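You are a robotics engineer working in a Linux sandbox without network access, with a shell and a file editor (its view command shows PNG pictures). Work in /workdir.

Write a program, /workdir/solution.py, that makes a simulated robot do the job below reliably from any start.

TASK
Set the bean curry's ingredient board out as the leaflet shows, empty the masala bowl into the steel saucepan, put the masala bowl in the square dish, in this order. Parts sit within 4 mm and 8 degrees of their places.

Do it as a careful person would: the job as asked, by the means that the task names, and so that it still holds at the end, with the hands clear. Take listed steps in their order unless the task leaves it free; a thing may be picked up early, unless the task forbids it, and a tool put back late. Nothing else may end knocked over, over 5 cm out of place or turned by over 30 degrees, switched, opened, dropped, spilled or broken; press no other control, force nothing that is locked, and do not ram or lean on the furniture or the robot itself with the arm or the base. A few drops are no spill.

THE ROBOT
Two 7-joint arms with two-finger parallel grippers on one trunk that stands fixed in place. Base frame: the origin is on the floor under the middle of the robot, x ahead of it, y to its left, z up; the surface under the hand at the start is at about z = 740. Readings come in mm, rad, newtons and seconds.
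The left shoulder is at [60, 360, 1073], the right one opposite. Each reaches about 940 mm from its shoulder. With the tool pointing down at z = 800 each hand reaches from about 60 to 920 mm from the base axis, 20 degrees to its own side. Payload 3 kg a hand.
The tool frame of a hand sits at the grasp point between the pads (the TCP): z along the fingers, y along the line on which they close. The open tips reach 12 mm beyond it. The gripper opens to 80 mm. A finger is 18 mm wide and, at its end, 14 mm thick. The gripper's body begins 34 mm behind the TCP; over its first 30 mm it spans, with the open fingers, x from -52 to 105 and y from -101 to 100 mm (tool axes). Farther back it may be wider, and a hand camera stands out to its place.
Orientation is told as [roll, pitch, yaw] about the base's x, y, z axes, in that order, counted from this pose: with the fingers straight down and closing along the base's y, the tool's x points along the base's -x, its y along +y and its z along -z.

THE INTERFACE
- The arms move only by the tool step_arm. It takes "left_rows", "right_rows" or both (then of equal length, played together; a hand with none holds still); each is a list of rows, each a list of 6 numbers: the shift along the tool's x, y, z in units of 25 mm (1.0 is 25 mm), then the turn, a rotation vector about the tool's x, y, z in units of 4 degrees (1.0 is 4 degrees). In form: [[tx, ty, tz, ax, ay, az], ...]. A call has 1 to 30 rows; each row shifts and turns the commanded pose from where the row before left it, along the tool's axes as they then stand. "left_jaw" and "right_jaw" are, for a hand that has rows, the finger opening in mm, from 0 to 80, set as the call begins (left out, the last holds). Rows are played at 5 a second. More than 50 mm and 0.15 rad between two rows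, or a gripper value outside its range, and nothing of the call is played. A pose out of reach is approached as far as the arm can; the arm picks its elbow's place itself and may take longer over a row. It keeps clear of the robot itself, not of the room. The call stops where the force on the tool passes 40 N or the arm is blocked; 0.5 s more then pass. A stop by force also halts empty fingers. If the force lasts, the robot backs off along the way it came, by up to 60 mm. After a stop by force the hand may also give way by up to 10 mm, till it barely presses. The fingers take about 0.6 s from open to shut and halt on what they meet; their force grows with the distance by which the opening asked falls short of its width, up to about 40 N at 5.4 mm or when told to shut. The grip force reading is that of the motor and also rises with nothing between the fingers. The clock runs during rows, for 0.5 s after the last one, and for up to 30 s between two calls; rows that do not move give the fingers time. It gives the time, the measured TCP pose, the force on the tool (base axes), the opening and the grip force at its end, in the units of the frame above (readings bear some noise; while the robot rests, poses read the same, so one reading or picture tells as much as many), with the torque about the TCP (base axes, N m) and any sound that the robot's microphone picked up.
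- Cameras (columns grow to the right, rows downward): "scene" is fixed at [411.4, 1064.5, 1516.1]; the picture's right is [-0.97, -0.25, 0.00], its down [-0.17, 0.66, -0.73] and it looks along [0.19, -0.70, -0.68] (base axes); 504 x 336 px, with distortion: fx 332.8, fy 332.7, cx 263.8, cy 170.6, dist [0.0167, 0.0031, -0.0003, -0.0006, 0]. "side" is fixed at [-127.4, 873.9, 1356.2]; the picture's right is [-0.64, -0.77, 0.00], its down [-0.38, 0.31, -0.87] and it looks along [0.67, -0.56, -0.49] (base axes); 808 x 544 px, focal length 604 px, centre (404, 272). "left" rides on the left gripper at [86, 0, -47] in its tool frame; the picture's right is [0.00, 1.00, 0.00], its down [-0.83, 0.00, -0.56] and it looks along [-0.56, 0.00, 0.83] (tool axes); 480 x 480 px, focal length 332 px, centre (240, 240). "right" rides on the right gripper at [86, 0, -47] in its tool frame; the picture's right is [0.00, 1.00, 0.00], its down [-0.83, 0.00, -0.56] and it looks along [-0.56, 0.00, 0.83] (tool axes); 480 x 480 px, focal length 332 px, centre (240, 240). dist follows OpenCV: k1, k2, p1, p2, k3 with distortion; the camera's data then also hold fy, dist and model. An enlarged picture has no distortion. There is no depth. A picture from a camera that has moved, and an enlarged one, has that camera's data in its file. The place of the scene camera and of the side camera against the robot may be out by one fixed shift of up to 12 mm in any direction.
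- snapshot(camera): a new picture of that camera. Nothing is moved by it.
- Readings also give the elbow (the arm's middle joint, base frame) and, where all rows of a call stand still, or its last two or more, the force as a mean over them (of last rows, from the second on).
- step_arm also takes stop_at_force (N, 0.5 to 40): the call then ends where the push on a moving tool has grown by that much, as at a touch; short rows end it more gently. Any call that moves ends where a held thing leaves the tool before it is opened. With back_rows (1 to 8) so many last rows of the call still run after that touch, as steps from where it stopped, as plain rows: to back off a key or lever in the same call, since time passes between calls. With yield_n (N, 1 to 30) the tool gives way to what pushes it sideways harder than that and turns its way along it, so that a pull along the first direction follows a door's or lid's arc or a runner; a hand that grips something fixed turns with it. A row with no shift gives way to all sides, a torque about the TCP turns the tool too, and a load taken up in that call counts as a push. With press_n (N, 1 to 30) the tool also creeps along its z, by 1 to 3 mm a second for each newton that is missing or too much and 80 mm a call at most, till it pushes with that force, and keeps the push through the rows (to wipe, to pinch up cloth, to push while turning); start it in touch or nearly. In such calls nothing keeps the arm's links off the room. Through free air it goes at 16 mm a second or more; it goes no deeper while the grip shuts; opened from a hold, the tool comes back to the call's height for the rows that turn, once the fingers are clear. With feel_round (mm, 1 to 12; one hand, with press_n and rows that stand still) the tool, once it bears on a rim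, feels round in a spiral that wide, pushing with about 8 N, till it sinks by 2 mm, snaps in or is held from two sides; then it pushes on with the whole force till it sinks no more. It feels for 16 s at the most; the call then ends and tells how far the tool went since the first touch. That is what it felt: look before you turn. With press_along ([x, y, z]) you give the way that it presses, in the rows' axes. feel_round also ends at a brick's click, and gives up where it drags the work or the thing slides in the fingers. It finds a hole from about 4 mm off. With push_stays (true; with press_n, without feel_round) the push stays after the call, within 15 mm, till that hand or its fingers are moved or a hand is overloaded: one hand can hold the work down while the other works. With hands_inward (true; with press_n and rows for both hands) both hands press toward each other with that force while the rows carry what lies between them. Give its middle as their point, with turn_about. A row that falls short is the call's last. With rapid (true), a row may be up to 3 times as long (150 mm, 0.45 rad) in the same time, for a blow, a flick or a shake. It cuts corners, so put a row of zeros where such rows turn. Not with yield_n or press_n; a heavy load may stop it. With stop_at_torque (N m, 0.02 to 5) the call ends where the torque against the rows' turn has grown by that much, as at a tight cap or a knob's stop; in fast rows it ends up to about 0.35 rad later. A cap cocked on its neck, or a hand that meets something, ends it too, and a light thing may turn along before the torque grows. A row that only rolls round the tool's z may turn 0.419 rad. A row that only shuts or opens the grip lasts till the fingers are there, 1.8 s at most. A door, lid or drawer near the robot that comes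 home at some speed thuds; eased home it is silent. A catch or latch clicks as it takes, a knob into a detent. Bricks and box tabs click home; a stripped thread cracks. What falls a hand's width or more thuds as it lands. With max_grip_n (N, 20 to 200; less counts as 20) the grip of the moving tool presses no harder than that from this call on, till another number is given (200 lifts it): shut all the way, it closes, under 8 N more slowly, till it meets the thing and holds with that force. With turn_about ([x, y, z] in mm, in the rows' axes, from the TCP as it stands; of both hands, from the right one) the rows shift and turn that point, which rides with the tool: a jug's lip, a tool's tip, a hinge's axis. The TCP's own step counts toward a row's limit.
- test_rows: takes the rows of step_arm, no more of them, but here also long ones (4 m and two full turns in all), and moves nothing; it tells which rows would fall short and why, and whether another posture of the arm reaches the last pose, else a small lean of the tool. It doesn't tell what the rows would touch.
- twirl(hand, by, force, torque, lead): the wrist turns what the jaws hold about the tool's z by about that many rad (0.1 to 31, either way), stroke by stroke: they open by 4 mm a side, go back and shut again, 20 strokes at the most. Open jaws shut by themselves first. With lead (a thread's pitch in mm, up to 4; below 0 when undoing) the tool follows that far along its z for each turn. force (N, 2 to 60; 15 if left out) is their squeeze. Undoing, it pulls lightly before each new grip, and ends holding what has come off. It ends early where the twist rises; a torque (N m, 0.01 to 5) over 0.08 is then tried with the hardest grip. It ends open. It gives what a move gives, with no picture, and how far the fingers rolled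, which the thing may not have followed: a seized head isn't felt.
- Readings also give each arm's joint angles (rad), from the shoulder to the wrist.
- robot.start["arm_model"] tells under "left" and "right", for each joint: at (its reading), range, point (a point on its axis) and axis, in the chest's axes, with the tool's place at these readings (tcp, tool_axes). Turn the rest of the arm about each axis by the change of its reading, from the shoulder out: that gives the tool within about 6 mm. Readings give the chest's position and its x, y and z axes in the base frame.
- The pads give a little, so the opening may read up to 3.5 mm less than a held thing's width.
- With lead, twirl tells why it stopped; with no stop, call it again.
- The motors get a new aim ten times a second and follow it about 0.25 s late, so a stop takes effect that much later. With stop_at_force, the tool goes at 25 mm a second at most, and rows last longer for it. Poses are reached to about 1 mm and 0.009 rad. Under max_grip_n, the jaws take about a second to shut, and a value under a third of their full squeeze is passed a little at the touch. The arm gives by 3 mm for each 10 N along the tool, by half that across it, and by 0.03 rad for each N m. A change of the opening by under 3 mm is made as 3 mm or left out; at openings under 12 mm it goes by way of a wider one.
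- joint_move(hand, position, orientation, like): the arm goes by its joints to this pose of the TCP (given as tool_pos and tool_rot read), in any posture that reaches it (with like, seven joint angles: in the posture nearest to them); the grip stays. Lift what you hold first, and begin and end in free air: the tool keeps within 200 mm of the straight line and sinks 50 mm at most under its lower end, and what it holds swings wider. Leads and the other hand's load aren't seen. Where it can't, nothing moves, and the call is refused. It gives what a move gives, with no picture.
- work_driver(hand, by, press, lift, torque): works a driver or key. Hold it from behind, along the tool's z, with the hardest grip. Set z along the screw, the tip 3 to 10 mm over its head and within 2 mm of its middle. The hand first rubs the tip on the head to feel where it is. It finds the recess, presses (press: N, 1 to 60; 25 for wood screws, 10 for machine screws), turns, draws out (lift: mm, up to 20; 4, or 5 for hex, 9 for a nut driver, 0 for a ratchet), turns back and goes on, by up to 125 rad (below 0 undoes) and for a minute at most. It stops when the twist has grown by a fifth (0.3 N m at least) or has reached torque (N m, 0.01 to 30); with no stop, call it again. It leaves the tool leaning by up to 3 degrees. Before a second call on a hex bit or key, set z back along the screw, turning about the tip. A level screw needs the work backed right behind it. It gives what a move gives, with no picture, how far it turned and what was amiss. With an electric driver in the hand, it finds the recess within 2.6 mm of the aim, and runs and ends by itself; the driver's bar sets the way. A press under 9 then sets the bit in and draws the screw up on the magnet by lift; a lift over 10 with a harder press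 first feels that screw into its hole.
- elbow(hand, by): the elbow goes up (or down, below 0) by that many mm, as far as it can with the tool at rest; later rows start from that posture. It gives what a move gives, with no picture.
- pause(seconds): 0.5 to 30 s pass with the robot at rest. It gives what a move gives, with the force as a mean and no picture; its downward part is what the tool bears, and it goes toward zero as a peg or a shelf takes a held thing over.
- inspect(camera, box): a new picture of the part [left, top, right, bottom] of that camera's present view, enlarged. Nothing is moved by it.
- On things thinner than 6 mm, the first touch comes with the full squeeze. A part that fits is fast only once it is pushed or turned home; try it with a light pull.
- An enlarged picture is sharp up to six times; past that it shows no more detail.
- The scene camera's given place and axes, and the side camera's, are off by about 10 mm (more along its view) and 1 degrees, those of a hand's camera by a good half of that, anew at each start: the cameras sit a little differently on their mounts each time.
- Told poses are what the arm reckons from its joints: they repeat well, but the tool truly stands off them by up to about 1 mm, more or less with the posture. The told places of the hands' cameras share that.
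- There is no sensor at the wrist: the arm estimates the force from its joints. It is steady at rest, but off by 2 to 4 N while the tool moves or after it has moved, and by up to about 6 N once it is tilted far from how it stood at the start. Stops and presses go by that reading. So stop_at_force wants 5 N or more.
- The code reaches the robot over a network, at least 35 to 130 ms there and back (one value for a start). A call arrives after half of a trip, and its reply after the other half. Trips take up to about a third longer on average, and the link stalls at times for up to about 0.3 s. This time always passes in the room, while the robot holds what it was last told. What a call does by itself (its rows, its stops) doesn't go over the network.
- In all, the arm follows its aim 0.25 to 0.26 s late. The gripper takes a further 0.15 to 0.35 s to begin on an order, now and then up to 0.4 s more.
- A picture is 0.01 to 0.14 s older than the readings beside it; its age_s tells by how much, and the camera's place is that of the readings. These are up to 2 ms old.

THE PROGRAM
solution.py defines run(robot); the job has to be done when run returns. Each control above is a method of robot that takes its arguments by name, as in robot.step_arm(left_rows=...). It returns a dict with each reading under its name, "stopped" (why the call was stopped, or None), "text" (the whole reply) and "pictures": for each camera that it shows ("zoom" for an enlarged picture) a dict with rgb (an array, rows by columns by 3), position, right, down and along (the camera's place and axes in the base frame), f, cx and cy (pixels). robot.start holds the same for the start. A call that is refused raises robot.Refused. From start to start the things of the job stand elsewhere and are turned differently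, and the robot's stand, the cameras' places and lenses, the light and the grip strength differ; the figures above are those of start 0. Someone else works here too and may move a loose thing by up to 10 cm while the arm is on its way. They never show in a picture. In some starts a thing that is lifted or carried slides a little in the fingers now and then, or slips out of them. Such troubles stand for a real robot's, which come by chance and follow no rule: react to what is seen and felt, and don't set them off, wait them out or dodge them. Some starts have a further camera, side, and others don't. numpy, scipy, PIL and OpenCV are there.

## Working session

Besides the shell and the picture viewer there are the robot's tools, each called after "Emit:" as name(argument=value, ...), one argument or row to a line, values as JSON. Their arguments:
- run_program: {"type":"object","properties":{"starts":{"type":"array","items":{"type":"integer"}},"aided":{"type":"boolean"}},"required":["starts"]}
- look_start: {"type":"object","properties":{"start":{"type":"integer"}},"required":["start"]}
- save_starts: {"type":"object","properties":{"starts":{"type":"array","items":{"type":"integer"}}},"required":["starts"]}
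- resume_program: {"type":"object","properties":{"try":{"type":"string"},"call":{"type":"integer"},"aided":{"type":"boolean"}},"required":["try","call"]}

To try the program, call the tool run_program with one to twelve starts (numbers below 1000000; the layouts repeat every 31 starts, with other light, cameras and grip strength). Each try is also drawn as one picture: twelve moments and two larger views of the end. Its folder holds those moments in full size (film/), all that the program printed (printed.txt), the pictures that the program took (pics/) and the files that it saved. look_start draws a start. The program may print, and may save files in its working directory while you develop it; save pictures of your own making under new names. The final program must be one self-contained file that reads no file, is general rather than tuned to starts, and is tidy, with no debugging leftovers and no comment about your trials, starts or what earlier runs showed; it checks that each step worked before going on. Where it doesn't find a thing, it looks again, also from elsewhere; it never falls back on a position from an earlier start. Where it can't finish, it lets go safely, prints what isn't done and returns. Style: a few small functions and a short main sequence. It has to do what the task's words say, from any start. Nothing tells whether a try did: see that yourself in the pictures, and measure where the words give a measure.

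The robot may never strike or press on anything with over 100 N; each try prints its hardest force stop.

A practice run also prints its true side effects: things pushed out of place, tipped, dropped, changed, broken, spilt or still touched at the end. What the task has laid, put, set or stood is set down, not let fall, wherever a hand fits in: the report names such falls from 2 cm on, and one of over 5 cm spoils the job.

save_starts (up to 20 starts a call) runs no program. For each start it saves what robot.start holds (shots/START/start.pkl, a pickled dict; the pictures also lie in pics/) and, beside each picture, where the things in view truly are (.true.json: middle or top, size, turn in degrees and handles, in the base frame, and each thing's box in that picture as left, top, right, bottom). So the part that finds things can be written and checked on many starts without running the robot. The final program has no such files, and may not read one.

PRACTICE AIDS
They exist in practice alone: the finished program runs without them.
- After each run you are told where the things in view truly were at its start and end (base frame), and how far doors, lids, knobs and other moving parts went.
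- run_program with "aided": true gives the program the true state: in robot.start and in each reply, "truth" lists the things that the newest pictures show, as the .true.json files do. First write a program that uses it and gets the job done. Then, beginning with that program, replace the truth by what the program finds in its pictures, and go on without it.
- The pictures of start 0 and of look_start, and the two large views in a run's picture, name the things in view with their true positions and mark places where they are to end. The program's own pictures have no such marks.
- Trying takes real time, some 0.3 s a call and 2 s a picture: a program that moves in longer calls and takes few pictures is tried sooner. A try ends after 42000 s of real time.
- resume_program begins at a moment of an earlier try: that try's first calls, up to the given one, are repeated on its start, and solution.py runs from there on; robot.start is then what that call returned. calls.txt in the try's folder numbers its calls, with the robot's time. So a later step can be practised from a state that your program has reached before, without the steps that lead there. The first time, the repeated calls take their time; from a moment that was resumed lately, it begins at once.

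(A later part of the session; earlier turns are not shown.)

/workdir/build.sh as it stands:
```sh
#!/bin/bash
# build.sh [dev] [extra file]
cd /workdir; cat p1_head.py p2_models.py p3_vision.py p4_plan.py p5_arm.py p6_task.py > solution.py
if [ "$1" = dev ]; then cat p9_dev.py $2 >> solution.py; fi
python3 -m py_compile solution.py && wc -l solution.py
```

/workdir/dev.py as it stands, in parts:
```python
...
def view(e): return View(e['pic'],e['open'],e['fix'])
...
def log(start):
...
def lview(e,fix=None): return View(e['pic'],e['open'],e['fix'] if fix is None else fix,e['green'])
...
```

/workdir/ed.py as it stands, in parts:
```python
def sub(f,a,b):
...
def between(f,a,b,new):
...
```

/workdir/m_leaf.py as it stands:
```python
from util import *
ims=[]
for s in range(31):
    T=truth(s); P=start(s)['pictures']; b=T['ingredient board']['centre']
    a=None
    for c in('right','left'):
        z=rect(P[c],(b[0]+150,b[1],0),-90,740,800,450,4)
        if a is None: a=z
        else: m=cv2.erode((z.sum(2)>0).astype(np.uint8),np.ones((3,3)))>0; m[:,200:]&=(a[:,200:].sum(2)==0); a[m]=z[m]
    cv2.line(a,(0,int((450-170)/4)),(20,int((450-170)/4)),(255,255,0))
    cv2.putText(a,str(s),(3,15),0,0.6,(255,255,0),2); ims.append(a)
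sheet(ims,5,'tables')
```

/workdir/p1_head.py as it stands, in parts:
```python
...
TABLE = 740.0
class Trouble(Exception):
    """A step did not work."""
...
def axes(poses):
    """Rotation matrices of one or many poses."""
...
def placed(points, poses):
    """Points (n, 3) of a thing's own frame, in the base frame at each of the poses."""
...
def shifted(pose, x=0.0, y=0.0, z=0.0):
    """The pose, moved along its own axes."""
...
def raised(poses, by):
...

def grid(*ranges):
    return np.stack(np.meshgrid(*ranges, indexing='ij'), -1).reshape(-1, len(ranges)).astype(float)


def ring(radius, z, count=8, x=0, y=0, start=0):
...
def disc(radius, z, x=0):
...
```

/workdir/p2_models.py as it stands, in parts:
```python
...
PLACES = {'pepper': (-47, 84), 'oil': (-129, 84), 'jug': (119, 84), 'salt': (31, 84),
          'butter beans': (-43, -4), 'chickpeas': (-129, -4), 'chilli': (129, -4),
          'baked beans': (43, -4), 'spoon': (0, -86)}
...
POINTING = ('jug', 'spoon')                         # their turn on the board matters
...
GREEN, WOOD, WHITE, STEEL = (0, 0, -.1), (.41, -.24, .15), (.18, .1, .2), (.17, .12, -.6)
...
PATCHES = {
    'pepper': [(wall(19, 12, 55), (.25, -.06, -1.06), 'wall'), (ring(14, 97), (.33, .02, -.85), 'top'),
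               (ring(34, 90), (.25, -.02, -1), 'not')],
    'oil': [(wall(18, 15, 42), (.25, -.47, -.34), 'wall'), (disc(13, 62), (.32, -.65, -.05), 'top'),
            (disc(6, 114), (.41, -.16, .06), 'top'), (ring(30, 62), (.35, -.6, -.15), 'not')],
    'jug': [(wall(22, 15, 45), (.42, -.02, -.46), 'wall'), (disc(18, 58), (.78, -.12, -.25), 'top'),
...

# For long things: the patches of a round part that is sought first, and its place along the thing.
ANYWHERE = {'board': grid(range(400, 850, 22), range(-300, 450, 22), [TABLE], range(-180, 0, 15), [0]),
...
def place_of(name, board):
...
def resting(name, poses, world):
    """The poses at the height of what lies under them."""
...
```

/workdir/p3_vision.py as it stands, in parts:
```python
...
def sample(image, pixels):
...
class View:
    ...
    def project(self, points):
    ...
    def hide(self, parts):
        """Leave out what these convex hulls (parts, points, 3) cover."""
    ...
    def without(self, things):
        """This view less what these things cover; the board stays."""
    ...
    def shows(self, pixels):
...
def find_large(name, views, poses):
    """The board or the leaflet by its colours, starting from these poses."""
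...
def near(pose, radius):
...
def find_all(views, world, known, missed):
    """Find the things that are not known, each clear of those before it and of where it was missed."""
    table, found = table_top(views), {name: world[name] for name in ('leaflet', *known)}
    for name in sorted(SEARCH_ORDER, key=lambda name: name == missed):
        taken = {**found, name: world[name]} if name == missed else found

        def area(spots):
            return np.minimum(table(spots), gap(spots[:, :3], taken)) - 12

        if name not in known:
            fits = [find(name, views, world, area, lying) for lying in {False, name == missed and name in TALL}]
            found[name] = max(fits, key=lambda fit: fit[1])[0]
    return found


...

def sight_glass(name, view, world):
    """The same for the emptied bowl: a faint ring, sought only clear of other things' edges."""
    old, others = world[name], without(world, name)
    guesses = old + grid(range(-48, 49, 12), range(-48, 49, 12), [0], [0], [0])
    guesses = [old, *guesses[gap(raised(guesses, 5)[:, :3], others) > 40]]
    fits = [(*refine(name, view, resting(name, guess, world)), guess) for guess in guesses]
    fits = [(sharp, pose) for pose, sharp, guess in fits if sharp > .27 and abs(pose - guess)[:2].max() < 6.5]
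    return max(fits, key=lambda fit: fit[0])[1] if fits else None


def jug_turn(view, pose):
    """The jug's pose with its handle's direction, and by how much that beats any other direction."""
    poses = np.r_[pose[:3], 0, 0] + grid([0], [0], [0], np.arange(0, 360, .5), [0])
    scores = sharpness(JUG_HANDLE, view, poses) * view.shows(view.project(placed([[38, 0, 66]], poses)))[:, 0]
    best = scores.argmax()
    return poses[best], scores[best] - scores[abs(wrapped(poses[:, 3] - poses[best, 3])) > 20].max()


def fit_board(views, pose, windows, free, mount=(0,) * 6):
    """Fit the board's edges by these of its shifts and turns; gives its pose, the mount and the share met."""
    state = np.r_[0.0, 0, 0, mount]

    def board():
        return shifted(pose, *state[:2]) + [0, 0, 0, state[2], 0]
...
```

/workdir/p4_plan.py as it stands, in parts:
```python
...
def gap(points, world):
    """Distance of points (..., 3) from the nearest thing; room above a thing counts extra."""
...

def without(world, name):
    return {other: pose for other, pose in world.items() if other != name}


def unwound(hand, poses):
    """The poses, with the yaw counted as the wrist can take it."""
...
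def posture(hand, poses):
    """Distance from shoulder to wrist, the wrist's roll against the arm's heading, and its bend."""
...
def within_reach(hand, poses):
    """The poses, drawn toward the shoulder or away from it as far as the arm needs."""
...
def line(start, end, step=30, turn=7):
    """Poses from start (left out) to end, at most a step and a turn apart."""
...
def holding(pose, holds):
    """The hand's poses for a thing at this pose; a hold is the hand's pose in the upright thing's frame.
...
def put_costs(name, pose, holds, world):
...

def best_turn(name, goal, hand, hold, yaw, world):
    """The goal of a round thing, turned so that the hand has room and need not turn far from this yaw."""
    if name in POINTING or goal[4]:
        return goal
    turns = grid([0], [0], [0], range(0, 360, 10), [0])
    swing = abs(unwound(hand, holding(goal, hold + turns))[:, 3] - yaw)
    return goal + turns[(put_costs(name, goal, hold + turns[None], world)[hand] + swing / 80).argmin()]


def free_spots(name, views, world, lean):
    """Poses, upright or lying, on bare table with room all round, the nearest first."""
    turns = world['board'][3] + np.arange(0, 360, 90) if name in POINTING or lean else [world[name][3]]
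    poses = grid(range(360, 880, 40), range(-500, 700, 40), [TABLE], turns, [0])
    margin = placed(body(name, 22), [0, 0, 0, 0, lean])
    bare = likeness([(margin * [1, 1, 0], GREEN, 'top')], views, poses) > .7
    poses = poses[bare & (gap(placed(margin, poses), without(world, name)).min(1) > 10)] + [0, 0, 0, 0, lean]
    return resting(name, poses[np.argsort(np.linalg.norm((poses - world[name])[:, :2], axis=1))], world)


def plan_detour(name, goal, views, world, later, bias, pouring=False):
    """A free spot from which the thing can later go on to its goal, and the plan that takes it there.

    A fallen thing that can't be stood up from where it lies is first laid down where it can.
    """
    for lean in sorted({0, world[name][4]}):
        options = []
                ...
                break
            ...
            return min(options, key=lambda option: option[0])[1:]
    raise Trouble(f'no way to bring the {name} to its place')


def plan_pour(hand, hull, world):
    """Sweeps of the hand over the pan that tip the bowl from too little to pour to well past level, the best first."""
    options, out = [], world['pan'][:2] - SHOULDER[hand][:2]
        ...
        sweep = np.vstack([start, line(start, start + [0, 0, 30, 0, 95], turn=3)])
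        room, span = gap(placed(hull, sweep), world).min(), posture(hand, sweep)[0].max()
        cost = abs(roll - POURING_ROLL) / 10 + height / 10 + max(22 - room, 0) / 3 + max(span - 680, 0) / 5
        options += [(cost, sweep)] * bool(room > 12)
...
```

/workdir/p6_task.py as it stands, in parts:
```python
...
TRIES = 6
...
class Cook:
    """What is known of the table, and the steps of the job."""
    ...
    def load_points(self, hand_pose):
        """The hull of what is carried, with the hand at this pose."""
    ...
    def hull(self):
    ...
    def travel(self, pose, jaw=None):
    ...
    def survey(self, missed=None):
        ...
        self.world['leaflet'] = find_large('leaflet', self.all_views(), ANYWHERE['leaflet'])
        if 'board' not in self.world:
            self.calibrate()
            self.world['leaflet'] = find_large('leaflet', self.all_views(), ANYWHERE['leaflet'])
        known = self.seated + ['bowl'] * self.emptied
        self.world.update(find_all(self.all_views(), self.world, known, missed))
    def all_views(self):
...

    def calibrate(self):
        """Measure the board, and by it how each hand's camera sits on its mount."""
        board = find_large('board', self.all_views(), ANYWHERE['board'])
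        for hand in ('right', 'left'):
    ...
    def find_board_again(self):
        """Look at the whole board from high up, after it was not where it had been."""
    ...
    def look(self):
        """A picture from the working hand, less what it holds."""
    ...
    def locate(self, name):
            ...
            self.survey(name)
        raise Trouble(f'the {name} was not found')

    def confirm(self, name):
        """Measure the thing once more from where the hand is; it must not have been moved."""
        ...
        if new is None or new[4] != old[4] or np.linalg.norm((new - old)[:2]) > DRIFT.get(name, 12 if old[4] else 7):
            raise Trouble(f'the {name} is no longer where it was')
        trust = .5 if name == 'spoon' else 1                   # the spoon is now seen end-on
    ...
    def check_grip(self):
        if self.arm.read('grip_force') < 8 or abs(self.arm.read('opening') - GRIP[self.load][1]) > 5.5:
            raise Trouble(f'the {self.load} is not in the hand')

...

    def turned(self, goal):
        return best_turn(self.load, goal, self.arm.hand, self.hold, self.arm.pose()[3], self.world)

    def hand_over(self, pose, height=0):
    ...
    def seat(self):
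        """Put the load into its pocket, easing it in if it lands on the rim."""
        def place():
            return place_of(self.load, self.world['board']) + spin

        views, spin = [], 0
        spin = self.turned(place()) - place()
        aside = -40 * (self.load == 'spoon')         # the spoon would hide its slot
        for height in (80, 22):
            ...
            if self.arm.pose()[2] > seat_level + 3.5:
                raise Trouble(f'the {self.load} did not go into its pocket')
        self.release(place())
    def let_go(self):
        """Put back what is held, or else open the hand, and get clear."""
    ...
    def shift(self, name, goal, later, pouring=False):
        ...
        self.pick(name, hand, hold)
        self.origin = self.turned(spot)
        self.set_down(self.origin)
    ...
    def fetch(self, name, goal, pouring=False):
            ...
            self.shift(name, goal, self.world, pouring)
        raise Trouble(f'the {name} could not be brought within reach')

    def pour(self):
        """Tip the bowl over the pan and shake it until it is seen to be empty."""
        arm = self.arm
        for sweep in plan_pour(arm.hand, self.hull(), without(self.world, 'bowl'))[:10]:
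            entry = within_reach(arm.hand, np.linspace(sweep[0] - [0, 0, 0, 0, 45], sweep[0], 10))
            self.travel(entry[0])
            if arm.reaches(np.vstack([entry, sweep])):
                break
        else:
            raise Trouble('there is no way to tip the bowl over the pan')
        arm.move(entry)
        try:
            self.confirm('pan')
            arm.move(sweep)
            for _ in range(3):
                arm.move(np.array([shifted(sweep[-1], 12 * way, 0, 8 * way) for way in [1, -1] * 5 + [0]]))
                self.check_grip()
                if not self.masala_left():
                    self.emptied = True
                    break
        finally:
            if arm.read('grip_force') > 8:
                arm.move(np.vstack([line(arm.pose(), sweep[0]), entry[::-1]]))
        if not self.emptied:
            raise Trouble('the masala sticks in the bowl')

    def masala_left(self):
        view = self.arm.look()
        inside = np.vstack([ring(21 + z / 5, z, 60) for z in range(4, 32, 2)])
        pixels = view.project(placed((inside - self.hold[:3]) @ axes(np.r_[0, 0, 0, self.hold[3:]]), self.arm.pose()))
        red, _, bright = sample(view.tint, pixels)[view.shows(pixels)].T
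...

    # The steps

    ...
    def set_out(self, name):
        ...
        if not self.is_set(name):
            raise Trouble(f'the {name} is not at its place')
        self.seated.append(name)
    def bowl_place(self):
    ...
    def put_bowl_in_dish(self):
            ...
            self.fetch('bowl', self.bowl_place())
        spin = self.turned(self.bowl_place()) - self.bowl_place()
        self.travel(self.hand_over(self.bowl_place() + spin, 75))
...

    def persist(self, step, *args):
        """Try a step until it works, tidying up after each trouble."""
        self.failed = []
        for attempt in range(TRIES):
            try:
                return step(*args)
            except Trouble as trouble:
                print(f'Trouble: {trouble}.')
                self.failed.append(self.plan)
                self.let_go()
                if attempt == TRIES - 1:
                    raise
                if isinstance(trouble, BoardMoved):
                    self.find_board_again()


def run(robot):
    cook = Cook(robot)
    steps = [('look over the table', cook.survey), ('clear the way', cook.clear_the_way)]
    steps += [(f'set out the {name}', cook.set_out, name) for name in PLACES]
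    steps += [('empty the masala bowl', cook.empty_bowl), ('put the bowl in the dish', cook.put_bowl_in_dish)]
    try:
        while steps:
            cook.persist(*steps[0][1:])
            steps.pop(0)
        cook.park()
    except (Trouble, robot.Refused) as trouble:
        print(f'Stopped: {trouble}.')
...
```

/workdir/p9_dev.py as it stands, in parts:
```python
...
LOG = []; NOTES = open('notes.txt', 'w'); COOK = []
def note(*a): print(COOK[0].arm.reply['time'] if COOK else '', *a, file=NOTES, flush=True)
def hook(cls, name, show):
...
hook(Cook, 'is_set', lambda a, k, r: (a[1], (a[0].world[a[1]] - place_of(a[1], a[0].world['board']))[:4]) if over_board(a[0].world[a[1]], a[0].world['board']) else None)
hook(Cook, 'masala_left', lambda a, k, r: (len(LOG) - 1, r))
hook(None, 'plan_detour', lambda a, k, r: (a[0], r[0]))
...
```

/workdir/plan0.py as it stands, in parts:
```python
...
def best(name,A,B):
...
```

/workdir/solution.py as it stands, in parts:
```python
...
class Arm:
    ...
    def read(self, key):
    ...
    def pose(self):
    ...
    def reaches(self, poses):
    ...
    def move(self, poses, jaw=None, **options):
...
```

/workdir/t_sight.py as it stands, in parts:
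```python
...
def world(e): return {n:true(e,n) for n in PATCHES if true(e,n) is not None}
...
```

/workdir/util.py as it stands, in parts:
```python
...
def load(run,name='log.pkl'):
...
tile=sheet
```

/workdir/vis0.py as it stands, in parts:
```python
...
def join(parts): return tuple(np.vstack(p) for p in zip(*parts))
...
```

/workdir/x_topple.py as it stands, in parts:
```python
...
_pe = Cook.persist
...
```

```bash
cd /workdir && cat ed.py && cat > e1.py <<'E'
from ed import *
# geometry: without
sub('p4_plan.py', '''def without(world, name):
    return {other: pose for other, pose in world.items() if other != name}


''', '')
sub('p1_head.py', '''def grid(*ranges):''', '''def without(world, name):
    return {other: pose for other, pose in world.items() if other != name}


def grid(*ranges):''')
# models: comments
between('p2_models.py', '# For long things: the patches', 'SEARCH_ORDER', '''# Where the search for a large thing begins.
ANYWHERE = {'board': grid(range(400, 850, 22), range(-300, 450, 22), [TABLE], range(-180, 0, 15), [0]),
            'leaflet': grid(range(650, 1150, 14), range(-300, 600, 25), [TABLE], range(-114, -60, 8), [0])}

# For long things: the patches of a round part that is sought first, and its place along the thing.
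MARKS = {'spoon': ([(disc(14, 8), WOOD, 'top'), (ring(32, 7), WOOD, 'not')], 92), 'pan': (PATCHES['pan'][:3], 0)}
''')
between('p3_vision.py', 'def sight_glass', 'def jug_turn', '''def sight_glass(name, view, world):
    """The same for the emptied bowl, which shows only as a faint step of tint all round its rim."""
    steps = range(-70, 71, 2)
    poses = resting(name, world[name] + grid(steps, steps, [0], [0], [0]), world)
    poses = poses[(gap(raised(poses, 5)[:, :3], without(world, name)) > 36) | (near(world['dish'], 12)(poses) > 0)]
    if not len(poses):
        return None
    inner, outer = (view.project(placed(ring(radius, 35, 120), poses)) for radius in (25.5, 32.5))
    rise = (sample(view.tint, outer) - sample(view.tint, inner))[..., :2].sum(-1) * view.shows(outer)
    low, high = np.percentile(rise.reshape(-1, 12, 10).mean(2), (30, 70), axis=1)
    step = np.maximum(low, -high)
    return poses[step.argmax()] if step.max() > .012 else None


def masala_share(view, hull):
    """How much of the glass bowl with this hull looks red."""
    before = view.free[..., 0].copy()
    view.hide([hull])
    red, blue, bright = view.tint[before > view.free[..., 0]].T
    return ((red - blue > .2) & (bright < .2)).mean()


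''')
sub('p4_plan.py', '''def plan_pour(''', '''def shaking(pose):
    """Quick strokes to and fro, then from side to side, which frees what clings at the rim."""
    return np.array([shifted(pose, *np.multiply(stroke, way)) for stroke in ((12, 0, 8), (0, 15, 0))
                     for way in [1, -1] * 5 + [0]])


def plan_pour(''')
sub('p4_plan.py', '''    """Sweeps of the hand over the pan that tip the bowl from too little to pour to well past level, the best first."""''',
 '''    """Sweeps over the pan that tip the bowl from too little to pour to well past level, the best first."""''')
sub('p4_plan.py', '''        room, span = gap(placed(hull, sweep), world).min(), posture(hand, sweep)[0].max()
''', '''        room = gap(placed(hull, np.vstack([sweep, shaking(sweep[-1])])), world).min()
        span = posture(hand, sweep)[0].max()
''')
between('p6_task.py', '    def pour(self):', '    # The steps', '''    def pour(self):
        """Tip the bowl over the pan, empty it and turn it upright again."""
        arm = self.arm
        for sweep in plan_pour(arm.hand, self.hull(), without(self.world, 'bowl'))[:10]:
            entry = within_reach(arm.hand, np.linspace(sweep[0] - [0, 0, 0, 0, 45], sweep[0], 10))
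            self.travel(entry[0])
            if arm.reaches(np.vstack([entry, sweep])):
                break
        else:
            raise Trouble('there is no way to tip the bowl over the pan')
        arm.move(entry)
        try:
            self.confirm('pan')
            arm.move(sweep)
            self.shake_out(sweep[-1])
        finally:
            if arm.read('grip_force') > 8:
                arm.move(np.vstack([line(arm.pose(), sweep[0]), entry[::-1]]))

    def shake_out(self, pose):
        """Shake the tipped bowl until nothing is seen in it; in the end a crumb may stay."""
        for limit in (.001, .001, .015):
            self.arm.move(shaking(pose))
            self.check_grip()
            if masala_share(self.arm.look(), self.load_points(self.arm.pose())) < limit:
                self.emptied = True
                return
        raise Trouble('the masala sticks in the bowl')

''')
between('p6_task.py', '    def persist(', 'XXXX' , '') if 0 else None
s = open('p6_task.py').read()
s = s[:s.index('    def persist(')] + '''    def persist(self, step, *args):
        """Try a step until it works, letting go after each trouble; gives whether it did."""
        self.failed, last = [], None
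        for _ in range(TRIES):
            try:
                if isinstance(last, BoardMoved):
                    self.find_board_again()
                step(*args)
                return True
            except (Trouble, self.arm.robot.Refused) as trouble:
                print(f'Trouble: {trouble}')
                self.failed.append(self.plan)
                self.let_go()
                last = trouble
        return False


def run(robot):
    cook = Cook(robot)
    steps = [('look over the table', cook.survey), ('clear the way', cook.clear_the_way)]
    steps += [(f'set out the {name}', cook.set_out, name) for name in PLACES]
    steps += [('empty the masala bowl', cook.empty_bowl), ('put the bowl in the dish', cook.put_bowl_in_dish)]
    while steps and cook.persist(*steps[0][1:]):
        steps.pop(0)
    cook.persist(cook.park)
    print('Not done: ' + ', '.join(step[0] for step in steps) if steps else 'Done.')
'''
open('p6_task.py', 'w').write(s)
sub('p6_task.py', '''        def place():
            return place_of(self.load, self.world['board']) + spin

        views, spin = [], 0
        spin = self.turned(place()) - place()
''', '''        def place():
            return place_of(self.load, self.world['board']) + spin

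        views, spin = [], self.spin(place_of(self.load, self.world['board']))
''')
sub('p6_task.py', '''    def turned(self, goal):
        return best_turn(self.load, goal, self.arm.hand, self.hold, self.arm.pose()[3], self.world)
''', '''    def spin(self, goal):
        return best_spin(self.load, goal, self.arm.hand, self.hold, self.arm.pose()[3], self.world)
''')
sub('p6_task.py', 'self.origin = self.turned(spot)', 'self.origin = spot + self.spin(spot)')
sub('p6_task.py', "spin = self.turned(self.bowl_place()) - self.bowl_place()", "spin = self.spin(self.bowl_place())")
between('p4_plan.py', 'def best_turn', 'def free_spots', '''def best_spin(name, goal, hand, hold, yaw, world):
    """A turn to add to a round thing's goal, so that the hand has room and need not turn far from this yaw."""
    if name in POINTING or goal[4]:
        return np.zeros(5)
    turns = grid([0], [0], [0], range(0, 360, 10), [0])
    swing = abs(unwound(hand, holding(goal, hold + turns))[:, 3] - yaw)
    return turns[(put_costs(name, goal, hold + turns[None], world)[hand] + swing / 80).argmin()]


''')
for a, b in [("f'the {name} was not found'", "f'could not find the {name}'"),
             ("f'the {name} is no longer where it was'", "f'no longer see the {name} at the same place'"),
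             ("f'the {self.load} is not in the hand'", "f'the hand does not hold the {self.load}'"),
             ("f'the {self.load} did not go into its pocket'", "f'could not get the {self.load} into the pocket'"),
             ("f'the {name} could not be brought within reach'", "f'could not bring the {name} within reach'"),
             ("f'the {name} is not at its place'", "f'did not get the {name} to the right place'")]:
    sub('p6_task.py', a, b)
sub('p4_plan.py', "f'no way to bring the {name} to its place'", "f'there is no way to bring the {name} to the goal'")
sub('p9_dev.py', "hook(Cook, 'masala_left', lambda a, k, r: (len(LOG) - 1, r))", "hook(None, 'masala_share', lambda a, k, r: (len(LOG) - 1, round(r, 4)))")
E
python3 e1.py && ./build.sh && awk 'length>120' solution.py; grep -n "leaflet" solution.py | head -30; cat x_topple.py; cat fake.py | head -70
```

```text
def sub(f,a,b):
    s=open(f).read(); assert s.count(a)==1,(f,a,s.count(a)); open(f,'w').write(s.replace(a,b))
def between(f,a,b,new):
    s=open(f).read(); assert s.count(a)==1,(f,a,s.count(a)); i=s.index(a); j=s.index(b,i+1) if b else len(s); open(f,'w').write(s[:i]+new+s[j:])
1278 solution.py
79:    """Points on the face of the leaning leaflet."""
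107:# The leaflet's order, and each place on the board.
180:    'leaflet': [(sheet(np.linspace(-200, 200, 11), [5, 22]), WHITE, 'top'),
188:            'leaflet': grid(range(650, 1150, 14), range(-300, 600, 25), [TABLE], range(-114, -60, 8), [0])}
215:    if name == 'leaflet':
306:            view.hide(placed(body(name, 12 if name == 'leaflet' else 3), things[name]).reshape(-1, 16, 3))
383:    """The board or the leaflet by its colours, starting from these poses."""
417:    table, found = table_top(views), {name: world[name] for name in ('leaflet', *known)}
552:        elif name == 'leaflet':
950:        self.world['leaflet'] = find_large('leaflet', self.all_views(), ANYWHERE['leaflet'])
953:            self.world['leaflet'] = find_large('leaflet', self.all_views(), ANYWHERE['leaflet'])

# ---- practice only: tip things over to exercise the recovery
TRIES = 3
_so = Cook.set_out; DONE = set(); XR = np.random.default_rng(5)
def so(self, name):
    if name in TALL and name not in DONE:
        DONE.add(name)
        self.locate(name); self.fetch(name, place_of(name, self.world['board']))
        p = self.arm.pose(); tilt = (-50 if p[4] > 0 else 50) if abs(p[4]) > 5 else XR.choice([-40, 50])
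        try: self.arm.move(within_reach(self.arm.hand, line(p, p + [0, 0, 10, 0, tilt])))
        except Trouble: pass
        self.arm.set_jaw(80); self.load = None; self.arm.rise(70); self.arm.rest(2)
        note('TIPPED', name)
    return _so(self, name)
Cook.set_out = so
_pe = Cook.persist
def pe(self, step, *a):
    if step.__name__ in ('empty_bowl', 'put_bowl_in_dish') or a == ('spoon',) or a == ('chilli',): return
    try: _pe(self, step, *a)
    except Trouble: note('GAVE UP', a)
Cook.persist = pe
Cook.survey = (lambda f: lambda self, missed=None: None if missed else f(self))(Cook.survey)
# kinematic stand-in: python3 fake.py LAYOUT [event...]  events: topple:NAME  move:NAME  board
import sys
from t_plan2 import layout
from util import *
G={}
for _f in ('p1_head','p2_models','p3_vision','p4_plan','p5_arm','p6_task'): exec(compile(open(f'/workdir/{_f}.py').read(),_f,'exec'),G)
globals().update({k:v for k,v in G.items() if not k.startswith('__')})
np.set_printoptions(suppress=True,precision=1,linewidth=170)
class Fake:
    class Refused(Exception): pass
    def __init__(s,i,ev):
        s.T=layout(i); s.ev=set(ev); s.P={'left':np.array([375.,375,1149]),'right':np.array([484.,-34,1185])}; s.R={h:np.eye(3) for h in s.P}; s.jaw={h:80. for h in s.P}; s.held={h:None for h in s.P}; s.t=0; s.n=0; s.pics=0; s.minroom=(99,)
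        s.start=s.reply(); s.rgb=np.full((48,48,3),(90,140,100),np.uint8).repeat(10,0).repeat(10,1)
    def reply(s,stopped=None):
        r=dict(time=s.t,stopped=stopped,text='')
        for h in s.P:
            r[h+'_tool_pos']=s.P[h].tolist(); r[h+'_tool_rot']=Rotation.from_matrix(s.R[h]).as_euler('xyz').tolist()
            r[h+'_opening']=GRIP[s.held[h][0]][1] if s.held[h] else s.jaw[h]; r[h+'_grip_force']=30 if s.held[h] else 0; r[h+'_force']=[0,0,0]; r[h+'_joint angles']=[0]*7
        return r
    def upd(s,h):
        n,p,R=s.held[h]; M=s.R[h]@R; up=M[:,2]
        if up[2]>.9: s.T[n]=np.r_[s.P[h]+s.R[h]@p,np.degrees(np.arctan2(M[1,0],M[0,0])),0]
        else: s.T[n]=np.r_[s.P[h]+s.R[h]@p,np.degrees(np.arctan2(up[1],up[0])),np.degrees(np.arccos(up[2]))]
    def step_arm(s,stop_at_force=None,press_n=None,**k):
        h='left' if 'left_rows' in k else 'right'; rows=np.array(k[h+'_rows']); s.n+=1; s.t+=.5
        assert 1<=len(rows)<=30 and np.isfinite(rows).all() and np.linalg.norm(rows[:,:3],axis=1).max()<=2 and np.linalg.norm(rows[:,3:],axis=1).max()*4<=8.59,rows
        if h+'_jaw' in k:
            s.jaw[h]=j=k[h+'_jaw']
            if s.held[h] and j>GRIP[s.held[h][0]][1]:
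                n=s.held[h][0]; s.held[h]=None; z=s.T[n][2]; s.T[n]=resting(n,s.T[n],s.T)
                if abs(z-s.T[n][2])>8: print('  DROP',n,z-s.T[n][2])
            for n in GRIP:
                if not s.held[h] and j<GRIP[n][1] and gap(s.P[h][None]-[0,0,8*(n=='spoon')],{n:s.T[n]})[0]<3:
                    s.held[h]=(n,s.R[h].T@(s.T[n][:3]-s.P[h]),s.R[h].T@axes(s.T[n]))
        for r in rows:
            s.t+=.2; s.P[h]=s.P[h]+s.R[h]@(r[:3]*25*TOOL); s.R[h]=s.R[h]@Rotation.from_rotvec(r[3:]*4*TOOL,degrees=True).as_matrix()
            R=s.R[h]; pose=np.r_[s.P[h],np.degrees(np.arctan2(-R[0,1],R[1,1])),np.degrees(np.arctan2(-R[2,0],R[2,2]))]
            sp=posture(h,pose[None])[0]
            if sp[0]>717 or sp[0]<245: print('  REACH',h,pose,sp)
            o=s.reply()[h+'_opening']; pts=placed(hand_points(o),pose); own=s.held[h][0] if s.held[h] else None
            for n in s.T:
                if n!=own: s.minroom=min(s.minroom,(round(gap(pts,{n:s.T[n]}).min(),1),n,round(s.t)))
            if s.held[h]:
                s.upd(h); n=own; floor=resting(n,s.T[n],s.T)[2]
                if 'topple:'+n in s.ev and s.T[n][2]>floor+20:
                    s.ev.remove('topple:'+n); s.held[h]=None; s.T[n]=resting(n,s.T[n]+[10,5,0,np.random.default_rng(s.n).uniform(0,360),90],s.T); print('  toppled',s.T[n]); continue
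                if 'board' in s.ev and over_board(s.T[n],s.T['board']): s.ev.remove('board'); s.T['board']=s.T['board']+[-30,40,0,5,0]
                if s.T[n][2]<floor-.5 and r[:3].any():
                    if not stop_at_force: print('  RAM',n,s.T[n],floor)
                    s.P[h][2]+=floor-s.T[n][2]; s.upd(h); return s.reply('force')
        return s.reply()
    def test_rows(s,**k): return dict(text='every row is in reach')
    def pause(s,seconds): s.t+=seconds; return s.reply()
    def snapshot(s,camera,name=None):
        s.pics+=1; A=s.R[camera]@CAMERA_AXES
        return {'pictures':{name or camera:dict(rgb=s.rgb,f=332,cx=240,cy=240,position=s.P[camera]+s.R[camera]@CAMERA,right=A[:,0],down=A[:,1],along=A[:,2])}}
    def inspect(s,camera,box): return s.snapshot(camera,'zoom')
def go(i,ev):
    F=Fake(i,ev); T=F.T; lk=G['likeness']
    def sight(name,view,world):
        if 'move:'+name in F.ev and F.jaw['left']+F.jaw['right']<160: F.ev.remove('move:'+name); T[name]=T[name]+[-60,50,0,0,0]
        return T[name].copy() if (abs(view.project(T[name][:3]+[0,0,20])-240)<240).all() else None
    G.update(sight=sight,sight_glass=sight,table_top=lambda v:None,find=lambda n,v,w,a,lying=False:(T[n].copy(),.8),find_large=lambda n,v,p:T[n].copy(),jug_turn=lambda v,p:(T['jug'].copy(),.5),
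        fit_board=lambda v,p,w,c:(T['board'].copy(),np.zeros(6),.9*(np.linalg.norm((T['board']-p)[:2])<(w or [7])[0])),
        likeness=lambda pa,v,p:(p[:,0]>T['board'][0]-130)&(p[:,1]<T['board'][1]+480)&(p[:,1]>T['board'][1]-560))
    G['Cook'].masala_left=lambda s:False
    G['run'](F); print(i,'t',round(F.t),'calls',F.n,'pics',F.pics,'minroom',F.minroom)
if __name__=='__main__':
    for i in sys.argv[1].split(','): go(int(i),sys.argv[2:])
```

```bash
cd /workdir && cat > e1.py <<'E'
from ed import *
sub('p6_task.py', '''        self.world['leaflet'] = find_large('leaflet', self.all_views(), ANYWHERE['leaflet'])
        if 'board' not in self.world:
            self.calibrate()
            self.world['leaflet'] = find_large('leaflet', self.all_views(), ANYWHERE['leaflet'])
''', '''        if 'board' not in self.world:
            self.calibrate()
        self.find_leaflet()
''')
sub('p6_task.py', '''    def calibrate(self):
        """Measure the board, and by it how each hand's camera sits on its mount."""
''', '''    def find_leaflet(self):
        self.world['leaflet'] = find_large('leaflet', self.all_views(), ANYWHERE['leaflet'])

    def calibrate(self):
        """Measure the board, and by it how each hand's camera sits on its mount."""
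        self.find_leaflet()                                    # to keep clear of it
''')
sub('fake.py', "G['Cook'].masala_left=lambda s:False", "G['masala_share']=lambda v,h:0")
sub('x_topple.py', """    try: _pe(self, step, *a)
    except Trouble: note('GAVE UP', a)
""", """    if not _pe(self, step, *a): note('GAVE UP', a)
    return True
""")
sub('x_topple.py', "or a == ('chilli',): return", "or a == ('chilli',): return True")
E
python3 e1.py && ./build.sh && python3 fake.py 0,8,17 && cat m_leaf.py | head -20; python3 - <<'E'
import pickle
L=pickle.load(open('/workdir/leaflets.pkl','rb')); print(type(L), len(L), list(L.items())[:2] if isinstance(L,dict) else L[:2])
E
```

```text
1281 solution.py
<class 'dict'> 31 [(0, array([895.79273637, 292.89861467, 740.        , -88.40156869])), (1, array([875.29961564,  82.54525388, 740.        , -86.45152149]))]
numpy/_core/fromnumeric.py:3860: RuntimeWarning: Mean of empty slice.
  return _methods._mean(a, axis=axis, dtype=dtype,
numpy/_core/_methods.py:136: RuntimeWarning: invalid value encountered in divide
  ret = um.true_divide(
Traceback (most recent call last):
  File "/workdir/fake.py", line 69, in <module>
    for i in sys.argv[1].split(','): go(int(i),sys.argv[2:])
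                                     ~~^^^^^^^^^^^^^^^^^^^^^
  File "/workdir/fake.py", line 67, in go
    G['run'](F); print(i,'t',round(F.t),'calls',F.n,'pics',F.pics,'minroom',F.minroom)
    ~~~~~~~~^^^
  File "p6_task", line 406, in run
  File "p6_task", line 391, in persist
  File "p6_task", line 79, in survey
  File "p6_task", line 106, in calibrate
TypeError: go.<locals>.<lambda>() takes 4 positional arguments but 5 were given
```

```bash
cd /workdir && sed -i 's/fit_board=lambda v,p,w,c:/fit_board=lambda v,p,w,c,m=0:/' fake.py && python3 -W ignore fake.py 0,8,17; cat > t1.py <<'E'
from dev import *
LF=pickle.load(open('leaflets.pkl','rb')); ims=[]
for d in sorted(glob.glob('runs/01[5-9]_*')+glob.glob('runs/020_*')):
    k=int(d.split('start')[1])%31
    if k in [i[0] for i in ims]: continue
    try: L=log(d[5:])
    except Exception: continue
    lf=L[-1]['world']['leaflet']; best=None
    U,V=np.meshgrid(np.arange(-215,215,1.4),np.arange(325,0,-1.4))
    P=placed(np.c_[U.ravel(),V.ravel()*.574,V.ravel()*.819],lf)
    for e in L:
        v=lview(e); px=v.project(P); s=(v.shows(px)&((P-v.position)@v.axes[:,2]>10)).mean()
        if best is None or s>best[0]: best=(s,e,px)
    im=cv2.remap(best[1]['pic']['rgb'],best[2].reshape(*U.shape,2).astype(np.float32),None,cv2.INTER_LINEAR)
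    cv2.putText(im,str(k),(3,20),0,.7,(255,0,0),2); ims.append((k,im))
tile([i[1] for i in sorted(ims,key=lambda i:i[0])],6,'a'); print(len(ims))
E
python3 t1.py
```

```text
Done.
0 t 447 calls 170 pics 75 minroom (np.float64(1.9), 'oil', 150)
Done.
8 t 551 calls 190 pics 78 minroom (np.float64(1.1), 'oil', 223)
Done.
17 t 479 calls 179 pics 77 minroom (np.float64(1.1), 'oil', 167)
31
```

View /workdir/v/a.png

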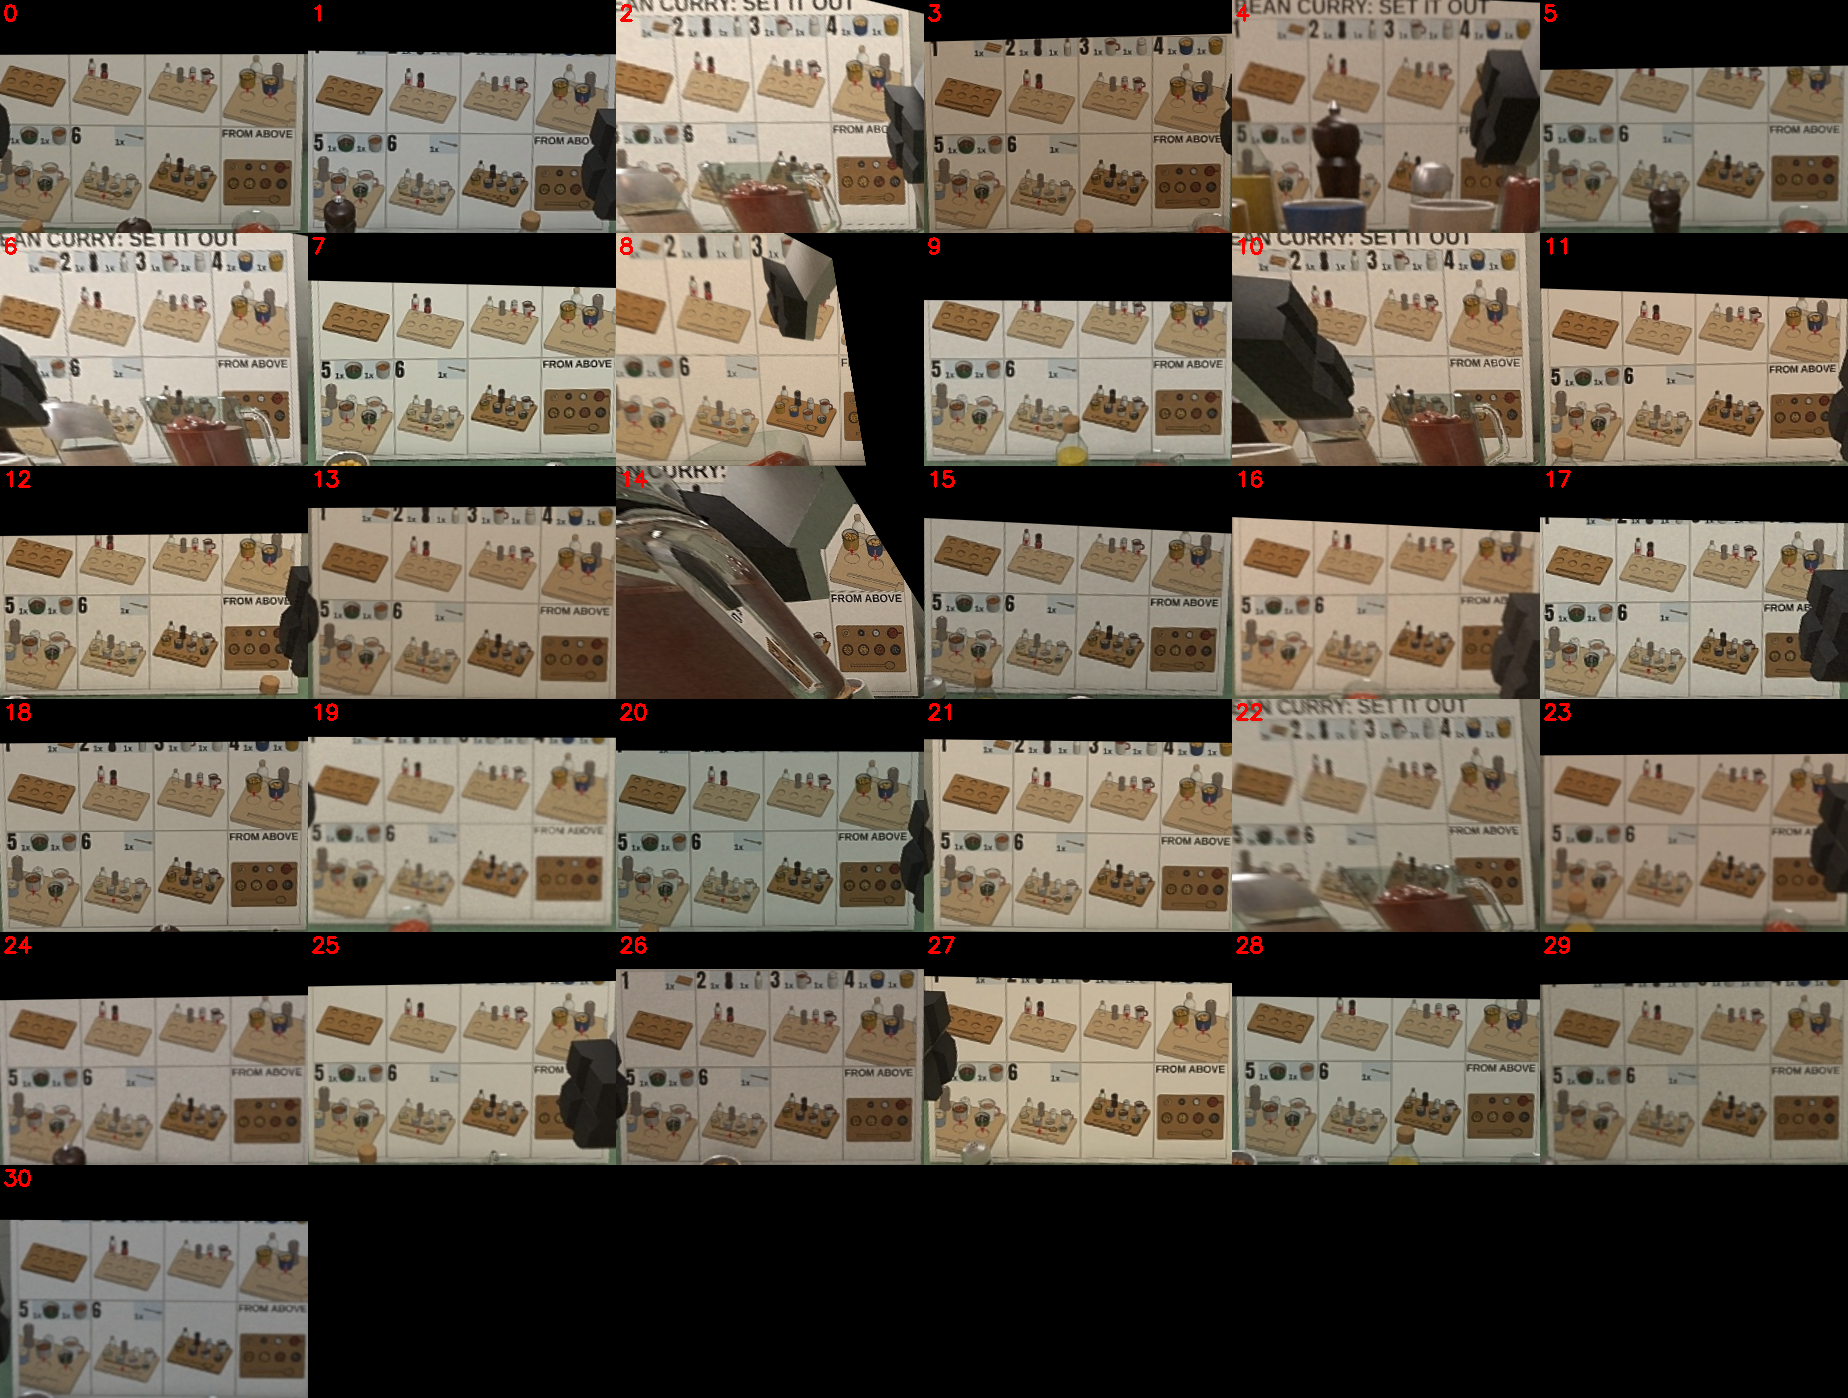

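```bash
cd /workdir
./build.sh dev
```

```text
1340 solution.py
```

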